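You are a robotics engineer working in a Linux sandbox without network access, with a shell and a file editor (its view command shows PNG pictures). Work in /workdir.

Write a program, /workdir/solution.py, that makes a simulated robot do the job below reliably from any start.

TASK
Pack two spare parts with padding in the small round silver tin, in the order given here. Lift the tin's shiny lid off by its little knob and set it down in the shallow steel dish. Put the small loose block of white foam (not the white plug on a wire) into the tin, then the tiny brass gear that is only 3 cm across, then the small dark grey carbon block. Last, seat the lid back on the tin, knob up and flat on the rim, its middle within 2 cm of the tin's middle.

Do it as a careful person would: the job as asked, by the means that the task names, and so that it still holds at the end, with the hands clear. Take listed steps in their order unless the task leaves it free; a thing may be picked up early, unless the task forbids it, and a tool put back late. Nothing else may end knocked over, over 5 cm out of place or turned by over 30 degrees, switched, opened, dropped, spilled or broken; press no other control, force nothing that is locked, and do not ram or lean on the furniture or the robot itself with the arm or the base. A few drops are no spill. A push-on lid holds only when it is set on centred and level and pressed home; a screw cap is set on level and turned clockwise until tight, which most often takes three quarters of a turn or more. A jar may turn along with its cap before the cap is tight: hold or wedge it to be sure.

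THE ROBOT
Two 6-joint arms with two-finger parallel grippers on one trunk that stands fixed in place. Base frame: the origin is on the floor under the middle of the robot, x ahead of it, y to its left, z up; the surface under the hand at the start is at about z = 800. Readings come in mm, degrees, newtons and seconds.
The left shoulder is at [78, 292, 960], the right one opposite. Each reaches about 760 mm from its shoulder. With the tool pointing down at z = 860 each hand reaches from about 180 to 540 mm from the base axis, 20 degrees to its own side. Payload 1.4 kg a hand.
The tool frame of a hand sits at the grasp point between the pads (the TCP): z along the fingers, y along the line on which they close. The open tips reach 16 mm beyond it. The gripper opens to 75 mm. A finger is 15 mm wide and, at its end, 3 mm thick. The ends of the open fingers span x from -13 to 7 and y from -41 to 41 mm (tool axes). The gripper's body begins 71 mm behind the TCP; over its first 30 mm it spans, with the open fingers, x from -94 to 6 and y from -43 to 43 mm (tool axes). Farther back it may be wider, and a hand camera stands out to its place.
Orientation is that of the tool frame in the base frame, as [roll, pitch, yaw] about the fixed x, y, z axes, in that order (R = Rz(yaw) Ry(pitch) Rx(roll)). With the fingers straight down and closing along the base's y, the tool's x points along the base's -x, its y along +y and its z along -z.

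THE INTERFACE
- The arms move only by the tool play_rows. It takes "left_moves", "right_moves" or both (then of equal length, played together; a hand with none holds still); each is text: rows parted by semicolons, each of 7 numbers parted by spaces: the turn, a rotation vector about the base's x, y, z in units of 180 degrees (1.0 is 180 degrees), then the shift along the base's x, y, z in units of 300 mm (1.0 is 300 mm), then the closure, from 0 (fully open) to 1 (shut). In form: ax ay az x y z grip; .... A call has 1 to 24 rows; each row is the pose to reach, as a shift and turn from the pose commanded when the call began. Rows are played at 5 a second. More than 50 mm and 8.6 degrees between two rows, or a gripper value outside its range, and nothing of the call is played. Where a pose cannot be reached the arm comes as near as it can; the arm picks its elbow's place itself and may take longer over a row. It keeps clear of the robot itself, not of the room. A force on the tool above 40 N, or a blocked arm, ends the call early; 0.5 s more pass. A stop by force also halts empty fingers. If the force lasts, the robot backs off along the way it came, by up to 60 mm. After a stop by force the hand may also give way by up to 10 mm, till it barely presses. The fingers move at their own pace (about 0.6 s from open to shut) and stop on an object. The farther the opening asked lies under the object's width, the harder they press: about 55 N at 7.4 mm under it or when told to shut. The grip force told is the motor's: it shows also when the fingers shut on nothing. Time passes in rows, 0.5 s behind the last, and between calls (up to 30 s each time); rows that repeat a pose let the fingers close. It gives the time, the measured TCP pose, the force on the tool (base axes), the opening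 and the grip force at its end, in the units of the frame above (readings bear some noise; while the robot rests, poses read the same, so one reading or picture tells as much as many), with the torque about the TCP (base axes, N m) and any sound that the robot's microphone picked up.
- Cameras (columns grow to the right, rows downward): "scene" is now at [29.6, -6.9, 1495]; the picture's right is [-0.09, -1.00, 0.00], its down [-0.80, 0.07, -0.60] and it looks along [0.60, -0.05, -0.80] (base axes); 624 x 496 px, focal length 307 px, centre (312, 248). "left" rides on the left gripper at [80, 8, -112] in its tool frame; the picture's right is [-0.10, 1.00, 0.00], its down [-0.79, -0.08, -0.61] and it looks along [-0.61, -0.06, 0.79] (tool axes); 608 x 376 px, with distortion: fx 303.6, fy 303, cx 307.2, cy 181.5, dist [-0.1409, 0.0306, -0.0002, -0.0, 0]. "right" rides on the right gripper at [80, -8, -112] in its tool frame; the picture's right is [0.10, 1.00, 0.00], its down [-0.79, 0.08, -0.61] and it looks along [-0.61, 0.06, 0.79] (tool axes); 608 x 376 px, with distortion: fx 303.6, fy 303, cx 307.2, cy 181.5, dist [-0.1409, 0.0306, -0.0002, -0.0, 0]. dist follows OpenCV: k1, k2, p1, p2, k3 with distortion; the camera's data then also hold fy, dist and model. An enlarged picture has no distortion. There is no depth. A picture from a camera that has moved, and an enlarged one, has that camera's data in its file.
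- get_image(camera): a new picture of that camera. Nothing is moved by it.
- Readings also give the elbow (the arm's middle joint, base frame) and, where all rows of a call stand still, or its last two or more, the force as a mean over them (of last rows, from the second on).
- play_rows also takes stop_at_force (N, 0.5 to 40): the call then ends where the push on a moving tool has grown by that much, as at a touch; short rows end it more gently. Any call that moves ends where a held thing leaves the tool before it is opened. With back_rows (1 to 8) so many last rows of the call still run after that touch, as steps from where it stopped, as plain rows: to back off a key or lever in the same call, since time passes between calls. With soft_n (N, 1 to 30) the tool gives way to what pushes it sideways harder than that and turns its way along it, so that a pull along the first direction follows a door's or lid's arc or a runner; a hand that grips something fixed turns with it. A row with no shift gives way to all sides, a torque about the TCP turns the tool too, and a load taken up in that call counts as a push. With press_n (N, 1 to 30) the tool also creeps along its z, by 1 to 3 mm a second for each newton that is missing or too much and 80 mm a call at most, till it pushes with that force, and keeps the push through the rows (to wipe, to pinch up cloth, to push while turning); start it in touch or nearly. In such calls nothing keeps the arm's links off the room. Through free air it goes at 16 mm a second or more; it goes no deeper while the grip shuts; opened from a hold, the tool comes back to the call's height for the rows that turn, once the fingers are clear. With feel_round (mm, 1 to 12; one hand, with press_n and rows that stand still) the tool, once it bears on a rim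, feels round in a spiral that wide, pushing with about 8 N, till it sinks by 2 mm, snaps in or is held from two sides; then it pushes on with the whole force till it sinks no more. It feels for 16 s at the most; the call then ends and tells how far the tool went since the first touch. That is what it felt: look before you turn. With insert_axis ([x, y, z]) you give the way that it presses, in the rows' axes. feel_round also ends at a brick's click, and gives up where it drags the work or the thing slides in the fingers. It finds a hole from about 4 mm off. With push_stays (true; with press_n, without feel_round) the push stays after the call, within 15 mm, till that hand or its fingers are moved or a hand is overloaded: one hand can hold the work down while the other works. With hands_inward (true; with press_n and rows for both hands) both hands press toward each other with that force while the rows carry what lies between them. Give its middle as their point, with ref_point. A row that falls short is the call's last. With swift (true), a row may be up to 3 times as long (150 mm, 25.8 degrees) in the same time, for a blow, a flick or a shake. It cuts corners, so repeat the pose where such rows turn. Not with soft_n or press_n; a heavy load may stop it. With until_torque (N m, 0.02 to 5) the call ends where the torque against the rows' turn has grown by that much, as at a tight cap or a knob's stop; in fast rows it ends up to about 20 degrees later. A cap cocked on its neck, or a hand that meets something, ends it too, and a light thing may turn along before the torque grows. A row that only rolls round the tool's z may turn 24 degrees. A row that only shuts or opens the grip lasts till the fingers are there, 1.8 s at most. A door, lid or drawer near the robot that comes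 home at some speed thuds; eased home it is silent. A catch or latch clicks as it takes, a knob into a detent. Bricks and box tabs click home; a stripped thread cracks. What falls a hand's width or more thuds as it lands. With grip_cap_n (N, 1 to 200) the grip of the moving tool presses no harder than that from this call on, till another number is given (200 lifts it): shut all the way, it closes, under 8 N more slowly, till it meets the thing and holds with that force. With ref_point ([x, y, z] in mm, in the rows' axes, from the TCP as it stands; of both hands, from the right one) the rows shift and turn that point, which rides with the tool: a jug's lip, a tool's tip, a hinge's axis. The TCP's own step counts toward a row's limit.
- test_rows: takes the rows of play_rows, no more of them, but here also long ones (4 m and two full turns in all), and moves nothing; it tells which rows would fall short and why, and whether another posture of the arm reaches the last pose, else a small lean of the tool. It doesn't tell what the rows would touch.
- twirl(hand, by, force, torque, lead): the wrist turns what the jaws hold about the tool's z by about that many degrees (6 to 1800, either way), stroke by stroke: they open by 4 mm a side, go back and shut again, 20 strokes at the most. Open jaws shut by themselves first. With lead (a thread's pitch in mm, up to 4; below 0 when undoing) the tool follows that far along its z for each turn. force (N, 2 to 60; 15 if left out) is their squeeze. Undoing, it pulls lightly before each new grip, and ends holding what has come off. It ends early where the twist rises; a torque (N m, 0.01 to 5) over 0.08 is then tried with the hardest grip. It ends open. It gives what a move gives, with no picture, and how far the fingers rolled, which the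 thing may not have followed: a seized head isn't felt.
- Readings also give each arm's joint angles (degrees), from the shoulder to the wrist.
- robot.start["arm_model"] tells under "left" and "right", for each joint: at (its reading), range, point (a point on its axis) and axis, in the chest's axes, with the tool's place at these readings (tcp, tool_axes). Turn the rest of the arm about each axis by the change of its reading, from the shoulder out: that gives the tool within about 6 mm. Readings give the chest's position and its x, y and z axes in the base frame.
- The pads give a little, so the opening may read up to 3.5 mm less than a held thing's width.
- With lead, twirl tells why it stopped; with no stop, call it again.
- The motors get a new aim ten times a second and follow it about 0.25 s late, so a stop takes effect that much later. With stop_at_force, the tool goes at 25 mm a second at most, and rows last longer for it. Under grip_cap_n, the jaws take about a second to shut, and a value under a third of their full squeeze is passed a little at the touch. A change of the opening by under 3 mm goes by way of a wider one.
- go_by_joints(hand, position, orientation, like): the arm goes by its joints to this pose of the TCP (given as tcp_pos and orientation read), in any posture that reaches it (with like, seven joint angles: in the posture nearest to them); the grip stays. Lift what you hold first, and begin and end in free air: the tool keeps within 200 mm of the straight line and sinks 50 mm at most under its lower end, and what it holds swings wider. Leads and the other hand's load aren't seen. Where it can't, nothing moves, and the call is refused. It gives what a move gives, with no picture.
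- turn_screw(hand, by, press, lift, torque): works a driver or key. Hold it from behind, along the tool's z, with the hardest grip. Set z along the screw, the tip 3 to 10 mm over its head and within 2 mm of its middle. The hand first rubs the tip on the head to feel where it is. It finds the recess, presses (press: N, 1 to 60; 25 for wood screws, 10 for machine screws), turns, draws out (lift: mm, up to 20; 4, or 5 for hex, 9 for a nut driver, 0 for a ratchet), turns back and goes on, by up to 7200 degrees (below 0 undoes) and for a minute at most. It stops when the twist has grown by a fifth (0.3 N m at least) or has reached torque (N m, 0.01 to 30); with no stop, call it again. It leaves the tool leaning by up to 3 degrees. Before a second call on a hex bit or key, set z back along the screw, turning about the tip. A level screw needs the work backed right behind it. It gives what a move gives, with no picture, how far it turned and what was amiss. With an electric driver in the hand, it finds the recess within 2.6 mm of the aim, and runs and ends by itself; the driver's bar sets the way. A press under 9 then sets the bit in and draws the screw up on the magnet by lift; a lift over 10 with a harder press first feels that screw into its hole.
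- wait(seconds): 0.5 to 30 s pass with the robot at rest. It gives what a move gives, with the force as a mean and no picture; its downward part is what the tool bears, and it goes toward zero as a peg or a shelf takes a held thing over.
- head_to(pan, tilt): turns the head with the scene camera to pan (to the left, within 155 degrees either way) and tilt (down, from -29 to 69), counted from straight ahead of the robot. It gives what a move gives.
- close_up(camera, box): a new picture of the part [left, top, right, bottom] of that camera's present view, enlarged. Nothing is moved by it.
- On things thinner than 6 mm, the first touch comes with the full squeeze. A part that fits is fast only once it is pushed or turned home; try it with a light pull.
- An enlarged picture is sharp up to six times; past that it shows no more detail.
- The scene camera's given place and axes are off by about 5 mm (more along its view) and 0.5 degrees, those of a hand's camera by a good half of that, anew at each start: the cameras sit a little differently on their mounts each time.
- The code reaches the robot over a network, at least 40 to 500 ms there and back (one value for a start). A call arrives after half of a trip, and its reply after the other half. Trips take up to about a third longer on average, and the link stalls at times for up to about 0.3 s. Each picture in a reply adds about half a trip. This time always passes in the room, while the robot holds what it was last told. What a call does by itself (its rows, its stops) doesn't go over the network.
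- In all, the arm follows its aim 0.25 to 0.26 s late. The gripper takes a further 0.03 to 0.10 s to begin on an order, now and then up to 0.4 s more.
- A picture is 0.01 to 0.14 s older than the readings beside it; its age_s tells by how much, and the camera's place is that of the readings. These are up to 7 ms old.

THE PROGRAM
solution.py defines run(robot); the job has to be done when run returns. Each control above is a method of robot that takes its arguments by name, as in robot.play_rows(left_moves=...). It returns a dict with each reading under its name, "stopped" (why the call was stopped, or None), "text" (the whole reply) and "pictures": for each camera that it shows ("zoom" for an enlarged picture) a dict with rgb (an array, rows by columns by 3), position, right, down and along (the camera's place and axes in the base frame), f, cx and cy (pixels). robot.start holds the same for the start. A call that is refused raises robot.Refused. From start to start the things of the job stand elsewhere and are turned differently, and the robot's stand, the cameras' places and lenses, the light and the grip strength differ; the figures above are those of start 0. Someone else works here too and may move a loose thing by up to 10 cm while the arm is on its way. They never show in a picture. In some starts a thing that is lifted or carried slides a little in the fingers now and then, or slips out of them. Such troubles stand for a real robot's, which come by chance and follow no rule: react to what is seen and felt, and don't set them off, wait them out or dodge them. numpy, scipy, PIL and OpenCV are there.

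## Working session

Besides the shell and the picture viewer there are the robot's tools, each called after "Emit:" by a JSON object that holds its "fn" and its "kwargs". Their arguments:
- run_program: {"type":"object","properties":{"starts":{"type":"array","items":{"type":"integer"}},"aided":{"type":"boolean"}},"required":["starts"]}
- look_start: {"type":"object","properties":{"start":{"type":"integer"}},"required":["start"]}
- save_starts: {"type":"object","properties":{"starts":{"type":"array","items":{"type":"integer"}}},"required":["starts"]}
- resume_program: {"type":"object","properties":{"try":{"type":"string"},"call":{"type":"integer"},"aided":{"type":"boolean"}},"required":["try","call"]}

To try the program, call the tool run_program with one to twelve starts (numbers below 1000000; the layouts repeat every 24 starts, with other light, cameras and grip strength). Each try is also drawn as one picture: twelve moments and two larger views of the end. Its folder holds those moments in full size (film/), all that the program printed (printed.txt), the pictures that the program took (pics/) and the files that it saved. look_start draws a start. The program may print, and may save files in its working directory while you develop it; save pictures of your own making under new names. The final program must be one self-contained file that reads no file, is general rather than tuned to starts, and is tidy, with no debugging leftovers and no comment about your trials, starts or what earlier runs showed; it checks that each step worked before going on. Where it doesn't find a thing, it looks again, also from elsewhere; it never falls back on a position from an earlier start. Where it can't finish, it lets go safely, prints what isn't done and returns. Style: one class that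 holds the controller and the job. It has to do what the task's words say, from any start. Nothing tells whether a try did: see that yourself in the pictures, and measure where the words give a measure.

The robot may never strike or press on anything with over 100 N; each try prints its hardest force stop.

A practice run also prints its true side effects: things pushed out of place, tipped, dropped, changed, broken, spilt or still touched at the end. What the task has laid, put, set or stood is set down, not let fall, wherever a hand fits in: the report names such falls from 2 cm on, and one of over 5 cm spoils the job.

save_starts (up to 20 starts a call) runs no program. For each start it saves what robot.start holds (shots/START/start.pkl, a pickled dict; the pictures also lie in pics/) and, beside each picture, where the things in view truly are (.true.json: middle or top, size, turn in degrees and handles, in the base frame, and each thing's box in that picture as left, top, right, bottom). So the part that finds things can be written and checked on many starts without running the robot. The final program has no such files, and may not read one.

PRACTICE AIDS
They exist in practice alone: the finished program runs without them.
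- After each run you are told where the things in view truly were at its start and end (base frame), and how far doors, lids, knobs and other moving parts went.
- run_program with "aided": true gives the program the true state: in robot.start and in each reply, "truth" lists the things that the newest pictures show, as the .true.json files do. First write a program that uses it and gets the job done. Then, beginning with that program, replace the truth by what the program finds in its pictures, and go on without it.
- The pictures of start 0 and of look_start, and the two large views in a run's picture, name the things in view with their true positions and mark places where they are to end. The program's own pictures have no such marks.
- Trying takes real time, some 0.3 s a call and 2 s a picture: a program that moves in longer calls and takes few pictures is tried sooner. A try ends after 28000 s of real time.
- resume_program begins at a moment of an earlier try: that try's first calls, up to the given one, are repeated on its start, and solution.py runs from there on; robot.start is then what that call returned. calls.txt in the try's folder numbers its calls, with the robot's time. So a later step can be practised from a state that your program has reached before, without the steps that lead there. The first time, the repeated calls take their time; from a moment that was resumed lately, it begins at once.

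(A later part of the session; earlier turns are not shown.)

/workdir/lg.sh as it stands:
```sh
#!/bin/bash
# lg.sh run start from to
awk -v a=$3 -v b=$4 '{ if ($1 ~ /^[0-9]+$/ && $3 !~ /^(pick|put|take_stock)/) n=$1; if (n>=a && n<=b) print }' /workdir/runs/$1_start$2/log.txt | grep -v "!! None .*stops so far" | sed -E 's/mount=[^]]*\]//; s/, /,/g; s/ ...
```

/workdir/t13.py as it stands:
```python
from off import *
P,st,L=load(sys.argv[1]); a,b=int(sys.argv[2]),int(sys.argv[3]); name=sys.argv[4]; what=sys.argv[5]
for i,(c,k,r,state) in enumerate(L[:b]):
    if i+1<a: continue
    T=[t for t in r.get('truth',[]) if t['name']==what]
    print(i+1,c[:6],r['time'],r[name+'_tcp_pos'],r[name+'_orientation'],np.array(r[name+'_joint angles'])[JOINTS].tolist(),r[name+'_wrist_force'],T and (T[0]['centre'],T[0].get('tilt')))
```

Emit:
{"fn": "run_program", "kwargs": {"starts": [3,6,18,0,9,10,11,12], "aided": true}}

```text
start 3: the program ran to its end; ended at 396 s after 170 calls; force stops 0; side effects: none; picture: runs/015_start3/film.png
truly, at the start (base frame, mm): plug middle [410.0, 0.0, 853.0], turned 180.0 degrees; steel parts dish middle [550.0, -30.0, 821.0], turned 180.0 degrees; foam piece middle [375.0, -139.0, 809.0]; dross tin middle [410.0, 0.0, 820.0], turned 180.0 degrees; brass pinion middle [459.0, 160.0, 806.0], turned -142.0 degrees; carbon brush middle [532.0, 177.0, 804.0], turned 172.0 degrees; output shaft middle [396.0, -212.0, 850.0], turned to -0.0 degrees (shut -2.0, open 2.0); worm gearbox middle [416.0, -269.0, 859.0], turned -164.0 degrees; output shaft middle [569.0, -146.0, 850.0], turned to -0.0 degrees (shut -2.0, open 2.0); output shaft middle [518.0, -276.0, 850.0], turned to -0.0 degrees (shut -2.0, open 2.0);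 worm gearbox middle [575.0, -207.0, 859.0], turned -178.0 degrees; worm gearbox middle [541.0, -333.0, 859.0], turned -162.0 degrees; worm gearbox middle [413.0, -454.0, 859.0], turned -80.0 degrees; white connector middle [626.0, -132.0, 808.0], turned -108.0 degrees; output shaft middle [414.0, -457.0, 850.0], turned to 0.0 degrees (shut -2.0, open 2.0)
truly, at the end (base frame, mm): plug middle [409.0, -2.0, 853.0], turned -178.0 degrees; steel parts dish middle [550.0, -30.0, 821.0], turned 180.0 degrees; foam piece middle [398.0, -13.0, 813.0]; dross tin middle [410.0, 0.0, 820.0], turned -180.0 degrees; brass pinion middle [416.0, 2.0, 810.0], turned -75.0 degrees; carbon brush middle [407.0, -1.0, 824.0], turned -133.0 degrees; worm gearbox middle [416.0, -269.0, 859.0], turned -164.0 degrees; output shaft middle [396.0, -212.0, 850.0], turned to -0.0 degrees (shut -2.0, open 2.0); worm gearbox middle [413.0, -454.0, 859.0], turned -80.0 degrees; output shaft middle [414.0, -457.0, 850.0], turned to 0.0 degrees (shut -2.0, open 2.0); output shaft middle [332.0, -511.0, 850.0], turned to -0.0 degrees (shut -2.0, open 2.0); output shaft middle [518.0, -276.0, 850.0], turned to -0.0 degrees (shut -2.0, open 2.0); worm gearbox middle [321.0, -571.0, 859.0], turned 166.0 degrees; worm gearbox middle [541.0, -333.0, 859.0], turned -162.0 degrees; gear motor middle [444.0, -577.0, 922.0], turned -172.0 degrees; worm gearbox middle [575.0, -207.0, 859.0], turned -178.0 degrees
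truly, parts that move: output shaft turns from -2 (shut) to 2 (open) degrees: -0 at the start, -0 to -0 on the way, -0 at the end; output shaft turns from -2 (shut) to 2 (open) degrees: -0 at the start, -0 to -0 on the way, -0 at the end; output shaft turns from -2 (shut) to 2 (open) degrees: -0 at the start, -0 to -0 on the way, -0 at the end; output shaft turns from -2 (shut) to 2 (open) degrees: 0 at the start, 0 to 0 on the way, 0 at the end; output shaft turns from -2 (shut) to 2 (open) degrees: -0 at the start, -0 to -0 on the way, -0 at the end; output shaft turns from -2 (shut) to 2 (open) degrees: -0 at the start, -0 to -0 on the way, -0 at the end; output shaft turns from -2 (shut) to 2 (open) degrees: -0 at the start, -0 to -0 on the way, -0 at the end
The foam, the gear and the carbon block are in the tin, and the lid is on.

start 6: the program ran to its end; ended at 412 s after 185 calls; force stops 0; side effects: none; picture: runs/015_start6/film.png
truly, at the start (base frame, mm): plug middle [410.0, 0.0, 853.0], turned 180.0 degrees; steel parts dish middle [550.0, -30.0, 821.0], turned 180.0 degrees; foam piece middle [375.0, -139.0, 809.0]; dross tin middle [410.0, 0.0, 820.0], turned 180.0 degrees; brass pinion middle [415.0, 91.0, 806.0], turned -178.0 degrees; carbon brush middle [585.0, 82.0, 804.0], turned 10.0 degrees; output shaft middle [396.0, -212.0, 850.0], turned to -0.0 degrees (shut -2.0, open 2.0); worm gearbox middle [416.0, -269.0, 859.0], turned -164.0 degrees; output shaft middle [569.0, -146.0, 850.0], turned to -0.0 degrees (shut -2.0, open 2.0); output shaft middle [518.0, -276.0, 850.0], turned to -0.0 degrees (shut -2.0, open 2.0); worm gearbox middle [575.0, -207.0, 859.0], turned -178.0 degrees; worm gearbox middle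 [541.0, -333.0, 859.0], turned -162.0 degrees; worm gearbox middle [413.0, -454.0, 859.0], turned -80.0 degrees; output shaft middle [414.0, -457.0, 850.0], turned to 0.0 degrees (shut -2.0, open 2.0); white connector middle [626.0, -132.0, 808.0], turned -108.0 degrees
truly, at the end (base frame, mm): plug middle [418.0, 9.0, 853.0], turned -178.0 degrees; steel parts dish middle [550.0, -30.0, 821.0], turned 180.0 degrees; foam piece middle [402.0, 2.0, 813.0]; dross tin middle [418.0, 7.0, 820.0], turned 169.0 degrees; brass pinion middle [423.0, 11.0, 810.0], turned 141.0 degrees; carbon brush middle [421.0, 6.0, 823.0], turned -12.0 degrees; worm gearbox middle [416.0, -269.0, 859.0], turned -164.0 degrees; output shaft middle [396.0, -212.0, 850.0], turned to -0.0 degrees (shut -2.0, open 2.0); worm gearbox middle [413.0, -454.0, 859.0], turned -80.0 degrees; output shaft middle [332.0, -511.0, 850.0], turned to -0.0 degrees (shut -2.0, open 2.0); output shaft middle [414.0, -457.0, 850.0], turned to 0.0 degrees (shut -2.0, open 2.0); worm gearbox middle [321.0, -571.0, 859.0], turned 166.0 degrees; output shaft middle [518.0, -276.0, 850.0], turned to -0.0 degrees (shut -2.0, open 2.0); worm gearbox middle [541.0, -333.0, 859.0], turned -162.0 degrees; gear motor middle [444.0, -577.0, 922.0], turned -172.0 degrees; worm gearbox middle [575.0, -207.0, 859.0], turned -178.0 degrees
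truly, parts that move: output shaft turns from -2 (shut) to 2 (open) degrees: -0 at the start, -0 to -0 on the way, -0 at the end; output shaft turns from -2 (shut) to 2 (open) degrees: -0 at the start, -0 to -0 on the way, -0 at the end; output shaft turns from -2 (shut) to 2 (open) degrees: -0 at the start, -0 to -0 on the way, -0 at the end; output shaft turns from -2 (shut) to 2 (open) degrees: 0 at the start, 0 to 0 on the way, 0 at the end; output shaft turns from -2 (shut) to 2 (open) degrees: -0 at the start, -0 to -0 on the way, -0 at the end; output shaft turns from -2 (shut) to 2 (open) degrees: -0 at the start, -0 to -0 on the way, -0 at the end; output shaft turns from -2 (shut) to 2 (open) degrees: -0 at the start, -0 to -0 on the way, -0 at the end
The foam, the gear and the carbon block are in the tin, and the lid is on.

start 18: the program ran to its end; ended at 422 s after 189 calls; force stops 0; side effects: none; picture: runs/015_start18/film.png
truly, at the start (base frame, mm): plug middle [460.0, -50.0, 853.0], turned 180.0 degrees; steel parts dish middle [582.0, -27.0, 821.0], turned -1.0 degrees; foam piece middle [425.0, -189.0, 809.0]; dross tin middle [460.0, -50.0, 820.0], turned 180.0 degrees; brass pinion middle [471.0, 159.0, 806.0], turned -117.0 degrees; carbon brush middle [526.0, 200.0, 804.0], turned 42.0 degrees; output shaft middle [446.0, -262.0, 850.0], turned to -0.0 degrees (shut -2.0, open 2.0); worm gearbox middle [466.0, -319.0, 859.0], turned -164.0 degrees; output shaft middle [619.0, -196.0, 850.0], turned to -0.0 degrees (shut -2.0, open 2.0); output shaft middle [568.0, -326.0, 850.0], turned to -0.0 degrees (shut -2.0, open 2.0); worm gearbox middle [625.0, -257.0, 859.0], turned -178.0 degrees
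truly, at the end (base frame, mm): plug middle [455.0, -53.0, 853.0], turned 180.0 degrees; steel parts dish middle [582.0, -27.0, 821.0], turned -1.0 degrees; foam piece middle [463.0, -64.0, 813.0]; dross tin middle [456.0, -51.0, 820.0], turned 174.0 degrees; brass pinion middle [451.0, -45.0, 810.0], turned -175.0 degrees; carbon brush middle [458.0, -56.0, 825.0], turned -39.0 degrees; output shaft middle [446.0, -262.0, 850.0], turned to -0.0 degrees (shut -2.0, open 2.0); worm gearbox middle [466.0, -319.0, 859.0], turned -164.0 degrees; worm gearbox middle [463.0, -504.0, 859.0], turned -80.0 degrees; output shaft middle [382.0, -561.0, 850.0], turned to -0.0 degrees (shut -2.0, open 2.0); output shaft middle [464.0, -507.0, 850.0], turned to 0.0 degrees (shut -2.0, open 2.0); worm gearbox middle [371.0, -621.0, 859.0], turned 166.0 degrees; worm gearbox middle [591.0, -383.0, 859.0], turned -162.0 degrees; worm gearbox middle [625.0, -257.0, 859.0], turned -178.0 degrees; output shaft middle [619.0, -196.0, 850.0], turned to -0.0 degrees (shut -2.0, open 2.0); gear motor middle [494.0, -627.0, 922.0], turned -172.0 degrees
truly, parts that move: output shaft turns from -2 (shut) to 2 (open) degrees: -0 at the start, -0 to -0 on the way, -0 at the end; output shaft turns from -2 (shut) to 2 (open) degrees: -0 at the start, -0 to -0 on the way, -0 at the end; output shaft turns from -2 (shut) to 2 (open) degrees: -0 at the start, -0 to -0 on the way, -0 at the end; output shaft turns from -2 (shut) to 2 (open) degrees: -0 at the start, -0 to -0 on the way, -0 at the end; output shaft turns from -2 (shut) to 2 (open) degrees: 0 at the start, 0 to 0 on the way, 0 at the end; output shaft turns from -2 (shut) to 2 (open) degrees: -0 at the start, -0 to -0 on the way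, -0 at the end; output shaft turns from -2 (shut) to 2 (open) degrees: -0 at the start, -0 to -0 on the way, -0 at the end
Setback: the brass gear slipped out of the fingers.
The foam, the gear and the carbon block are in the tin, and the lid is on.

start 0: the program ran to its end; ended at 362 s after 173 calls; force stops 0; side effects: none; picture: runs/015_start0/film.png
truly, at the start (base frame, mm): plug middle [410.0, 0.0, 853.0], turned -180.0 degrees; steel parts dish middle [550.0, -30.0, 821.0], turned 180.0 degrees; foam piece middle [375.0, -139.0, 809.0]; dross tin middle [410.0, 0.0, 820.0], turned -180.0 degrees; brass pinion middle [381.0, 223.0, 806.0], turned 38.0 degrees; carbon brush middle [499.0, 203.0, 804.0], turned -120.0 degrees; worm gearbox middle [417.0, -269.0, 859.0], turned -164.0 degrees; output shaft middle [396.0, -212.0, 850.0], turned to -0.0 degrees (shut -2.0, open 2.0); worm gearbox middle [413.0, -453.0, 859.0], turned -80.0 degrees; output shaft middle [414.0, -457.0, 850.0], turned to 0.0 degrees (shut -2.0, open 2.0); output shaft middle [332.0, -511.0, 850.0], turned to -0.0 degrees (shut -2.0, open 2.0); output shaft middle [519.0, -276.0, 850.0], turned to -0.0 degrees (shut -2.0, open 2.0); worm gearbox middle [541.0, -333.0, 859.0], turned -162.0 degrees; worm gearbox middle [321.0, -571.0, 859.0], turned 166.0 degrees; worm gearbox middle [575.0, -207.0, 859.0], turned -178.0 degrees; output shaft middle [569.0, -146.0, 850.0], turned to -0.0 degrees (shut -2.0, open 2.0)
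truly, at the end (base frame, mm): plug middle [408.0, 0.0, 853.0], turned -179.0 degrees; steel parts dish middle [550.0, -30.0, 821.0], turned -180.0 degrees; foam piece middle [396.0, -5.0, 813.0]; dross tin middle [409.0, 2.0, 820.0], turned 178.0 degrees; brass pinion middle [421.0, 3.0, 810.0], turned -45.0 degrees; carbon brush middle [410.0, 3.0, 824.0], turned -136.0 degrees; worm gearbox middle [417.0, -269.0, 859.0], turned -164.0 degrees; worm gearbox middle [413.0, -453.0, 859.0], turned -80.0 degrees; output shaft middle [332.0, -511.0, 850.0], turned to -0.0 degrees (shut -2.0, open 2.0); output shaft middle [414.0, -457.0, 850.0], turned to 0.0 degrees (shut -2.0, open 2.0); output shaft middle [396.0, -212.0, 850.0], turned to -0.0 degrees (shut -2.0, open 2.0); worm gearbox middle [321.0, -571.0, 859.0], turned 166.0 degrees; output shaft middle [519.0, -276.0, 850.0], turned to -0.0 degrees (shut -2.0, open 2.0); worm gearbox middle [541.0, -333.0, 859.0], turned -162.0 degrees; gear motor middle [445.0, -576.0, 922.0], turned -172.0 degrees; worm gearbox middle [575.0, -207.0, 859.0], turned -178.0 degrees
truly, parts that move: output shaft turns from -2 (shut) to 2 (open) degrees: -0 at the start, -0 to -0 on the way, -0 at the end; output shaft turns from -2 (shut) to 2 (open) degrees: 0 at the start, 0 to 0 on the way, 0 at the end; output shaft turns from -2 (shut) to 2 (open) degrees: -0 at the start, -0 to -0 on the way, -0 at the end; output shaft turns from -2 (shut) to 2 (open) degrees: -0 at the start, -0 to -0 on the way, -0 at the end; output shaft turns from -2 (shut) to 2 (open) degrees: -0 at the start, -0 to -0 on the way, -0 at the end; output shaft turns from -2 (shut) to 2 (open) degrees: -0 at the start, -0 to -0 on the way, -0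 at the end; output shaft turns from -2 (shut) to 2 (open) degrees: -0 at the start, -0 to -0 on the way, -0 at the end
The foam, the gear and the carbon block are in the tin, and the lid is on.

start 9: the program ran to its end; ended at 349 s after 179 calls; force stops 0; side effects: none; picture: runs/015_start9/film.png
truly, at the start (base frame, mm): plug middle [410.0, 0.0, 853.0], turned 180.0 degrees; steel parts dish middle [550.0, -30.0, 821.0], turned 180.0 degrees; foam piece middle [375.0, -139.0, 809.0]; dross tin middle [410.0, 0.0, 820.0], turned 180.0 degrees; brass pinion middle [410.0, 67.0, 806.0], turned 92.0 degrees; carbon brush middle [471.0, 228.0, 804.0], turned 51.0 degrees; output shaft middle [396.0, -212.0, 850.0], turned to -0.0 degrees (shut -2.0, open 2.0); worm gearbox middle [416.0, -269.0, 859.0], turned -164.0 degrees; output shaft middle [518.0, -276.0, 850.0], turned to -0.0 degrees (shut -2.0, open 2.0); output shaft middle [569.0, -146.0, 850.0], turned to -0.0 degrees (shut -2.0, open 2.0); worm gearbox middle [575.0, -207.0, 859.0], turned -178.0 degrees; worm gearbox middle [541.0, -333.0, 859.0], turned -162.0 degrees; worm gearbox middle [413.0, -454.0, 859.0], turned -80.0 degrees; output shaft middle [414.0, -457.0, 850.0], turned to 0.0 degrees (shut -2.0, open 2.0); white connector middle [626.0, -132.0, 808.0], turned -108.0 degrees
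truly, at the end (base frame, mm): plug middle [412.0, 1.0, 853.0], turned -179.0 degrees; steel parts dish middle [550.0, -30.0, 821.0], turned 180.0 degrees; foam piece middle [400.0, -11.0, 813.0]; dross tin middle [413.0, 1.0, 820.0], turned -178.0 degrees; brass pinion middle [420.0, 6.0, 810.0], turned 79.0 degrees; carbon brush middle [414.0, -3.0, 823.0], turned -67.0 degrees; worm gearbox middle [416.0, -269.0, 859.0], turned -164.0 degrees; output shaft middle [332.0, -511.0, 850.0], turned to -0.0 degrees (shut -2.0, open 2.0); worm gearbox middle [413.0, -454.0, 859.0], turned -80.0 degrees; output shaft middle [414.0, -457.0, 850.0], turned to 0.0 degrees (shut -2.0, open 2.0); output shaft middle [396.0, -212.0, 850.0], turned to -0.0 degrees (shut -2.0, open 2.0); worm gearbox middle [321.0, -571.0, 859.0], turned 166.0 degrees; output shaft middle [518.0, -276.0, 850.0], turned to -0.0 degrees (shut -2.0, open 2.0); worm gearbox middle [541.0, -333.0, 859.0], turned -162.0 degrees; gear motor middle [444.0, -577.0, 922.0], turned -172.0 degrees; worm gearbox middle [575.0, -207.0, 859.0], turned -178.0 degrees
truly, parts that move: output shaft turns from -2 (shut) to 2 (open) degrees: -0 at the start, -0 to -0 on the way, -0 at the end; output shaft turns from -2 (shut) to 2 (open) degrees: -0 at the start, -0 to -0 on the way, -0 at the end; output shaft turns from -2 (shut) to 2 (open) degrees: -0 at the start, -0 to -0 on the way, -0 at the end; output shaft turns from -2 (shut) to 2 (open) degrees: 0 at the start, 0 to 0 on the way, 0 at the end; output shaft turns from -2 (shut) to 2 (open) degrees: -0 at the start, -0 to -0 on the way, -0 at the end; output shaft turns from -2 (shut) to 2 (open) degrees: -0 at the start, -0 to -0 on the way, -0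 at the end; output shaft turns from -2 (shut) to 2 (open) degrees: -0 at the start, -0 to -0 on the way, -0 at the end
The foam, the gear and the carbon block are in the tin, and the lid is on.

start 10: the program ran to its end; ended at 348 s after 171 calls; force stops 0; side effects: none; picture: runs/015_start10/film.png
truly, at the start (base frame, mm): plug middle [410.0, -50.0, 853.0], turned 180.0 degrees; steel parts dish middle [537.0, -52.0, 821.0], turned -92.0 degrees; foam piece middle [375.0, -189.0, 809.0]; dross tin middle [410.0, -50.0, 820.0], turned 180.0 degrees; brass pinion middle [311.0, 87.0, 806.0], turned -11.0 degrees; carbon brush middle [440.0, 170.0, 804.0], turned 28.0 degrees; output shaft middle [396.0, -262.0, 850.0], turned to -0.0 degrees (shut -2.0, open 2.0); worm gearbox middle [416.0, -319.0, 859.0], turned -164.0 degrees; output shaft middle [518.0, -326.0, 850.0], turned to -0.0 degrees (shut -2.0, open 2.0); output shaft middle [569.0, -196.0, 850.0], turned to -0.0 degrees (shut -2.0, open 2.0); worm gearbox middle [575.0, -257.0, 859.0], turned -178.0 degrees; worm gearbox middle [541.0, -383.0, 859.0], turned -162.0 degrees; worm gearbox middle [413.0, -504.0, 859.0], turned -80.0 degrees; output shaft middle [414.0, -507.0, 850.0], turned to 0.0 degrees (shut -2.0, open 2.0); white connector middle [626.0, -182.0, 808.0], turned -108.0 degrees; output shaft middle [332.0, -561.0, 850.0], turned to -0.0 degrees (shut -2.0, open 2.0)
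truly, at the end (base frame, mm): plug middle [411.0, -52.0, 853.0], turned -179.0 degrees; steel parts dish middle [537.0, -52.0, 821.0], turned -92.0 degrees; foam piece middle [405.0, -65.0, 813.0]; dross tin middle [413.0, -52.0, 820.0], turned 178.0 degrees; brass pinion middle [421.0, -48.0, 810.0], turned 17.0 degrees; carbon brush middle [415.0, -53.0, 820.0], turned -42.0 degrees; worm gearbox middle [416.0, -319.0, 859.0], turned -164.0 degrees; output shaft middle [396.0, -262.0, 850.0], turned to -0.0 degrees (shut -2.0, open 2.0); worm gearbox middle [413.0, -504.0, 859.0], turned -80.0 degrees; output shaft middle [414.0, -507.0, 850.0], turned to 0.0 degrees (shut -2.0, open 2.0); output shaft middle [332.0, -561.0, 850.0], turned to -0.0 degrees (shut -2.0, open 2.0); output shaft middle [518.0, -326.0, 850.0], turned to -0.0 degrees (shut -2.0, open 2.0); worm gearbox middle [541.0, -383.0, 859.0], turned -162.0 degrees; worm gearbox middle [321.0, -621.0, 859.0], turned 166.0 degrees; worm gearbox middle [575.0, -257.0, 859.0], turned -178.0 degrees; output shaft middle [569.0, -196.0, 850.0], turned to -0.0 degrees (shut -2.0, open 2.0)
truly, parts that move: output shaft turns from -2 (shut) to 2 (open) degrees: -0 at the start, -0 to -0 on the way, -0 at the end; output shaft turns from -2 (shut) to 2 (open) degrees: -0 at the start, -0 to -0 on the way, -0 at the end; output shaft turns from -2 (shut) to 2 (open) degrees: -0 at the start, -0 to -0 on the way, -0 at the end; output shaft turns from -2 (shut) to 2 (open) degrees: 0 at the start, 0 to 0 on the way, 0 at the end; output shaft turns from -2 (shut) to 2 (open) degrees: -0 at the start, -0 to -0 on the way, -0 at the end; output shaft turns from -2 (shut) to 2 (open) degrees: -0 at the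 start, -0 to -0 on the way, -0 at the end
The foam, the gear and the carbon block are in the tin, and the lid is on.

start 11: the program ran to its end; ended at 349 s after 178 calls; force stops 0; side effects: none; picture: runs/015_start11/film.png
truly, at the start (base frame, mm): plug middle [410.0, -50.0, 853.0], turned 180.0 degrees; steel parts dish middle [550.0, -80.0, 821.0], turned 180.0 degrees; foam piece middle [375.0, -189.0, 809.0]; dross tin middle [410.0, -50.0, 820.0], turned 180.0 degrees; brass pinion middle [344.0, -61.0, 806.0], turned 33.0 degrees; carbon brush middle [505.0, 49.0, 804.0], turned -174.0 degrees; output shaft middle [396.0, -262.0, 850.0], turned to -0.0 degrees (shut -2.0, open 2.0); worm gearbox middle [416.0, -319.0, 859.0], turned -164.0 degrees; output shaft middle [518.0, -326.0, 850.0], turned to -0.0 degrees (shut -2.0, open 2.0); output shaft middle [569.0, -196.0, 850.0], turned to -0.0 degrees (shut -2.0, open 2.0); worm gearbox middle [575.0, -257.0, 859.0], turned -178.0 degrees; worm gearbox middle [541.0, -383.0, 859.0], turned -162.0 degrees; shaft sleeve middle [644.0, 297.0, 820.0], turned -71.0 degrees; worm gearbox middle [413.0, -504.0, 859.0], turned -80.0 degrees; shaft sleeve middle [645.0, 362.0, 820.0], turned -93.0 degrees; white connector middle [626.0, -182.0, 808.0], turned -108.0 degrees
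truly, at the end (base frame, mm): plug middle [408.0, -52.0, 853.0], turned 180.0 degrees; steel parts dish middle [550.0, -80.0, 821.0], turned 180.0 degrees; foam piece middle [398.0, -60.0, 813.0]; dross tin middle [411.0, -50.0, 820.0], turned 179.0 degrees; brass pinion middle [416.0, -46.0, 810.0], turned 87.0 degrees; carbon brush middle [413.0, -49.0, 823.0], turned -143.0 degrees; worm gearbox middle [416.0, -319.0, 859.0], turned -164.0 degrees; output shaft middle [396.0, -262.0, 850.0], turned to -0.0 degrees (shut -2.0, open 2.0); worm gearbox middle [413.0, -504.0, 859.0], turned -80.0 degrees; output shaft middle [414.0, -507.0, 850.0], turned to 0.0 degrees (shut -2.0, open 2.0); output shaft middle [332.0, -561.0, 850.0], turned to -0.0 degrees (shut -2.0, open 2.0); output shaft middle [518.0, -326.0, 850.0], turned to -0.0 degrees (shut -2.0, open 2.0); worm gearbox middle [541.0, -383.0, 859.0], turned -162.0 degrees; worm gearbox middle [321.0, -621.0, 859.0], turned 166.0 degrees; worm gearbox middle [575.0, -257.0, 859.0], turned -178.0 degrees; output shaft middle [569.0, -196.0, 850.0], turned to -0.0 degrees (shut -2.0, open 2.0)
truly, parts that move: output shaft turns from -2 (shut) to 2 (open) degrees: -0 at the start, -0 to -0 on the way, -0 at the end; output shaft turns from -2 (shut) to 2 (open) degrees: -0 at the start, -0 to -0 on the way, -0 at the end; output shaft turns from -2 (shut) to 2 (open) degrees: -0 at the start, -0 to -0 on the way, -0 at the end; output shaft turns from -2 (shut) to 2 (open) degrees: 0 at the start, 0 to 0 on the way, 0 at the end; output shaft turns from -2 (shut) to 2 (open) degrees: -0 at the start, -0 to -0 on the way, -0 at the end; output shaft turns from -2 (shut) to 2 (open) degrees: -0 at the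 start, -0 to -0 on the way, -0 at the end
The foam, the gear and the carbon block are in the tin, and the lid is on.

start 12: the program ran to its end; ended at 365 s after 173 calls; force stops 0; side effects: none; picture: runs/015_start12/film.png
truly, at the start (base frame, mm): plug middle [410.0, -50.0, 853.0], turned 180.0 degrees; steel parts dish middle [550.0, -80.0, 821.0], turned 180.0 degrees; foam piece middle [375.0, -189.0, 809.0]; dross tin middle [410.0, -50.0, 820.0], turned 180.0 degrees; brass pinion middle [475.0, 145.0, 806.0], turned -22.0 degrees; carbon brush middle [393.0, 142.0, 804.0], turned 109.0 degrees; output shaft middle [396.0, -262.0, 850.0], turned to -0.0 degrees (shut -2.0, open 2.0); worm gearbox middle [416.0, -319.0, 859.0], turned -164.0 degrees; output shaft middle [518.0, -326.0, 850.0], turned to -0.0 degrees (shut -2.0, open 2.0); output shaft middle [569.0, -196.0, 850.0], turned to -0.0 degrees (shut -2.0, open 2.0); worm gearbox middle [575.0, -257.0, 859.0], turned -178.0 degrees; worm gearbox middle [541.0, -383.0, 859.0], turned -162.0 degrees; worm gearbox middle [413.0, -504.0, 859.0], turned -80.0 degrees; output shaft middle [414.0, -507.0, 850.0], turned to 0.0 degrees (shut -2.0, open 2.0); white connector middle [626.0, -182.0, 808.0], turned -108.0 degrees; output shaft middle [332.0, -561.0, 850.0], turned to -0.0 degrees (shut -2.0, open 2.0)
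truly, at the end (base frame, mm): plug middle [407.0, -48.0, 853.0], turned -179.0 degrees; steel parts dish middle [550.0, -80.0, 821.0], turned 180.0 degrees; foam piece middle [396.0, -55.0, 813.0]; dross tin middle [410.0, -48.0, 820.0], turned -179.0 degrees; brass pinion middle [417.0, -46.0, 810.0], turned -124.0 degrees; carbon brush middle [412.0, -45.0, 823.0], turned 77.0 degrees; worm gearbox middle [416.0, -319.0, 859.0], turned -164.0 degrees; output shaft middle [396.0, -262.0, 850.0], turned to -0.0 degrees (shut -2.0, open 2.0); worm gearbox middle [413.0, -504.0, 859.0], turned -80.0 degrees; output shaft middle [414.0, -507.0, 850.0], turned to 0.0 degrees (shut -2.0, open 2.0); output shaft middle [332.0, -561.0, 850.0], turned to -0.0 degrees (shut -2.0, open 2.0); output shaft middle [518.0, -326.0, 850.0], turned to -0.0 degrees (shut -2.0, open 2.0); worm gearbox middle [541.0, -383.0, 859.0], turned -162.0 degrees; worm gearbox middle [321.0, -621.0, 859.0], turned 166.0 degrees; worm gearbox middle [575.0, -257.0, 859.0], turned -178.0 degrees; output shaft middle [569.0, -196.0, 850.0], turned to -0.0 degrees (shut -2.0, open 2.0)
truly, parts that move: output shaft turns from -2 (shut) to 2 (open) degrees: -0 at the start, -0 to -0 on the way, -0 at the end; output shaft turns from -2 (shut) to 2 (open) degrees: -0 at the start, -0 to -0 on the way, -0 at the end; output shaft turns from -2 (shut) to 2 (open) degrees: -0 at the start, -0 to -0 on the way, -0 at the end; output shaft turns from -2 (shut) to 2 (open) degrees: 0 at the start, 0 to 0 on the way, 0 at the end; output shaft turns from -2 (shut) to 2 (open) degrees: -0 at the start, -0 to -0 on the way, -0 at the end; output shaft turns from -2 (shut) to 2 (open) degrees: -0 at the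 start, -0 to -0 on the way, -0 at the end
The foam, the gear and the carbon block are in the tin, and the lid is on.
```

```bash
cd /workdir; for s in 6 18 10; do echo $s; grep -E "^      T|put\(|pick\(" runs/015_start$s/log.txt | sed -E 's/, /,/g; s/t0?z[0-9.]*//g; s/\.0\b//g' | awk '{k=""; for(i=1;i<=NF;i++) if ($i ~ /^tin/) k=$i; if (k!=p || $1!="T") print; if ($1=="T") p=k}' | cut -c1-150; done
```

```text
6
      T plu[410,0,853] pie[375,-139,809] tin[410,0,820] pin[415,91,806] bru[585,82,804]
 39    84 pick(lid,dish) -> right
      T plu[411,1,854] pie[375,-139,809] tin[411,1,820] pin[415,91,806] bru[585,82,804]
      T plu[408,-2,871]t1z886 pie[375,-139,809] tin[410,1,820] pin[415,91,806] bru[585,82,804]
 49   105 put(right,dish)
 73   165 pick(foam block,tin) -> left
 83   186 put(left,tin)
      T plu[553,-30,827] pie[401,-6,813] tin[411,1,820] pin[415,91,806] bru[585,82,804]
103   247 pick(brass gear,tin) -> right
115   270 put(right,tin)
      T plu[553,-30,827] pie[398,-7,813] tin[413,2,820] pin[416,7,810] bru[585,82,804]
      T plu[553,-30,827] pie[402,1,813] tin[418,7,820] pin[423,11,810] bru[585,82,804]
137   320 pick(carbon block,tin) -> left
148   342 put(left,tin)
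169   387 pick(lid,tin) -> right
177   402 put(right,tin)
18
      T plu[460,-50,853] pie[425,-189,809] tin[460,-50,820] pin[471,159,806] bru[526,200,804]
 36    77 pick(lid,dish) -> right
 44    91 put(right,dish)
 63   144 pick(foam block,tin) -> right
 74   166 put(right,tin)
 93   224 pick(brass gear,tin) -> EXC
111   280 pick(brass gear,tin) -> left
122   308 put(left,tin)
      T plu[580,-28,827] pie[466,-67,813] tin[458,-53,820] pin[453,-47,810] bru[526,200,804]
      T plu[580,-28,827] pie[463,-64,813] tin[456,-51,820] pin[451,-45,810] bru[526,200,804]
142   347 pick(carbon block,tin) -> left
152   366 put(left,tin)
173   403 pick(lid,tin) -> right
181   416 put(right,tin)
10
      T plu[410,-50,853] pie[375,-189,809] tin[410,-50,820] pin[311,87,806] bru[440,170,804]
 36    67 pick(lid,dish) -> right
 44    82 put(right,dish)
 68   137 pick(foam block,tin) -> left
 79   158 put(left,tin)
      T plu[542,-58,827] pie[404,-62,813] tin[410,-52,820] pin[311,87,806] bru[440,170,804]
 97   213 pick(brass gear,tin) -> right
107   236 put(right,tin)
      T plu[542,-58,827] pie[403,-63,813] tin[412,-51,820] pin[420,-47,810] bru[440,170,804]
      T plu[542,-58,827] pie[405,-65,814] tin[413,-52,821]t1z841 pin[421,-48,810]t1z817 bru[440,170,804]
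      T plu[542,-58,827] pie[405,-65,813] tin[413,-52,820] pin[421,-48,810] bru[440,170,804]
125   273 pick(carbon block,tin) -> left
136   294 put(left,tin)
155   328 pick(lid,tin) -> right
163   341 put(right,tin)
```

```bash
cd /workdir && ./lg.sh 015 6 103 116 170 | sed -E 's/plu\[[^]]*\]//; s/bru\[[^]]*\]//'; python3 t13.py runs/015_start6 106 116 right pin | cut -c1-200
```

```text
103 247 move(right,[420.1,91,878.7],16) err=[0.4,-0.9,-5.7] op=28.8 ff=22 F=[-0.1,0.3,-2.6]
 T  pie[400,-5,813]tz822 tin[411,1,820] pin[415,90,868]t1z874 
115 270 put(right,tin)
104 251 move(right,[410,-5.7,882]) err=[-5.1,-4.8,-2.8] op=28.8 ff=21.6 F=[5.1,5,-1.3]
 T  pie[400,-5,813]tz822 tin[411,1,820] pin[399,-9,875]t14z885 
105 251 confirm(right,tin) -> [2.7,2.4,0] fit=[418.2,2.6,800]0.00 score=0.27
105 251 look(right) -> view(287,310,[-1.4,0.5,1.6,0.3,-0.1,0.2]) shift=[1.8,-4,0.2] twist=[1,0.7,-4.5]
 T  pie[400,-5,813]tz822 tin[411,1,820] pin[399,-9,874]t14z885 
106 254 move(right,[415.7,-0.1,864.5],12.00) err=[-4.3,-2,-4.7] op=28.8 ff=21.3 F=[-2.7,-2.7,-0.9]
 T  pie[400,-5,813]tz822 tin[411,1,820] pin[407,-2,854]t13z865 
107 256 move(right,[415.7,-0.1,864.5],3.00) err=[1.16,0.65,2.65] op=28.8 ff=21.9 F=[0.1,0.5,-0.2]
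 T  pie[400,-5,813]tz822 tin[411,1,820] pin[412,2,861]t14z872 
108 259 move(right,[421.2,5.6,832.8]) err=[-0.04,0.26,0.25] op=28.8 ff=21.8 F=[-1.8,-0.6,1.4]
 T  pie[401,-4,813]tz823 tin[411,1,820] pin[417,6,827]t14z838 
109 260 move(right,[422.2,6.6,827]) err=[0.92,0.48,-0.37] op=28.8 ff=21 F=[-4.2,-1.7,0.4]
 T  pie[399,-5,813]tz822 tin[411,1,820] pin[419,8,821]t14z832 
110 262 set_opening(right,33.00) op=30.3 ff=0 F=[-3.2,-1.1,0.5]
 T  pie[399,-6,813]tz822 tin[411,1,820] pin[419,9,810] 
111 264 set_opening(right,27.30) op=27.2 ff=0.1 F=[-2.5,-0.9,0]
 T  pie[398,-7,813]tz822 tin[413,2,820] pin[416,7,810] 
112 265 move(right,[422.6,7.1,835.4]) err=[1.78,1.53,0.28] op=27.2 ff=0 F=[-0.9,-0.3,-2.1]
113 267 set_opening(right,40.00) op=40.3 ff=0 F=[0.7,0.6,-2]
 T  pie[402,1,813]tz822 tin[418,7,820] pin[423,11,810] 
114 268 move(right,[423.2,7.1,844.4]) err=[2.11,2.57,2.33] op=40.3 ff=0.1 F=[1,0.8,-2.1]
115 270 move(right,[412.7,-3.3,882]) err=[0.81,2.08,2.56] op=40.3 ff=0.1 F=[-1.6,-0.5,-2.2]
123 277 take_stock(brass gear,tin)
116 273 move(right,[342.6,-61.1,975]) err=[-0.37,-0.26,0.98] op=40.3 ff=0 F=[3.6,2.6,1]
106 play_r 254.3 [404.7, -2.5, 867.3] [174.0, 35.7, -146.4] [39.4, 23.4, 107.5, 13.0, 87.4, 4.7] [-2.7, -2.7, -0.9] []
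107 play_r 256.0 [410.1, 0.1, 874.5] [174.2, 36.6, -146.1] [39.3, 23.4, 106.1, 13.6, 87.4, 4.3] [0.1, 0.5, -0.2] []
108 play_r 258.8 [414.4, 5.4, 840.4] [174.1, 36.5, -146.0] [39.4, 28.3, 107.4, 7.4, 87.3, 4.4] [-1.8, -0.6, 1.4] []
109 play_r 260.3 [416.4, 6.7, 834.0] [173.9, 36.1, -146.4] [39.3, 29.6, 106.9, 7.0, 87.3, 4.6] [-4.2, -1.7, 0.4] []
110 play_r 261.5 [416.5, 6.9, 834.1] [173.9, 36.2, -146.4] [39.3, 29.6, 106.9, 6.9, 87.3, 4.6] [-3.2, -1.1, 0.5] []
111 play_r 263.5 [417.2, 8.0, 835.0] [173.7, 36.5, -146.6] [39.4, 29.6, 106.9, 6.6, 87.2, 4.7] [-2.5, -0.9, 0.0] []
112 play_r 265.2 [417.6, 8.1, 843.0] [173.7, 36.9, -146.6] [39.3, 28.6, 106.5, 7.6, 87.2, 4.7] [-0.9, -0.3, -2.1] []
113 play_r 266.6 [417.8, 8.0, 843.9] [173.7, 36.9, -146.6] [39.3, 28.4, 106.5, 7.7, 87.3, 4.8] [0.7, 0.6, -2.0] []
114 play_r 268.1 [418.5, 9.1, 853.9] [173.5, 37.7, -146.7] [39.3, 27.2, 106.2, 8.5, 87.2, 4.7] [1.0, 0.8, -2.1] []
115 play_r 270.3 [406.7, -1.7, 891.8] [174.0, 37.2, -146.0] [39.3, 20.8, 105.8, 15.9, 87.3, 4.2] [-1.6, -0.5, -2.2] []
116 play_r 272.7 [335.4, -61.9, 983.2] [174.0, 37.4, -146.0] [39.0, -4.2, 113.3, 33.2, 87.0, 3.9] [3.6, 2.6, 1.0] []
```

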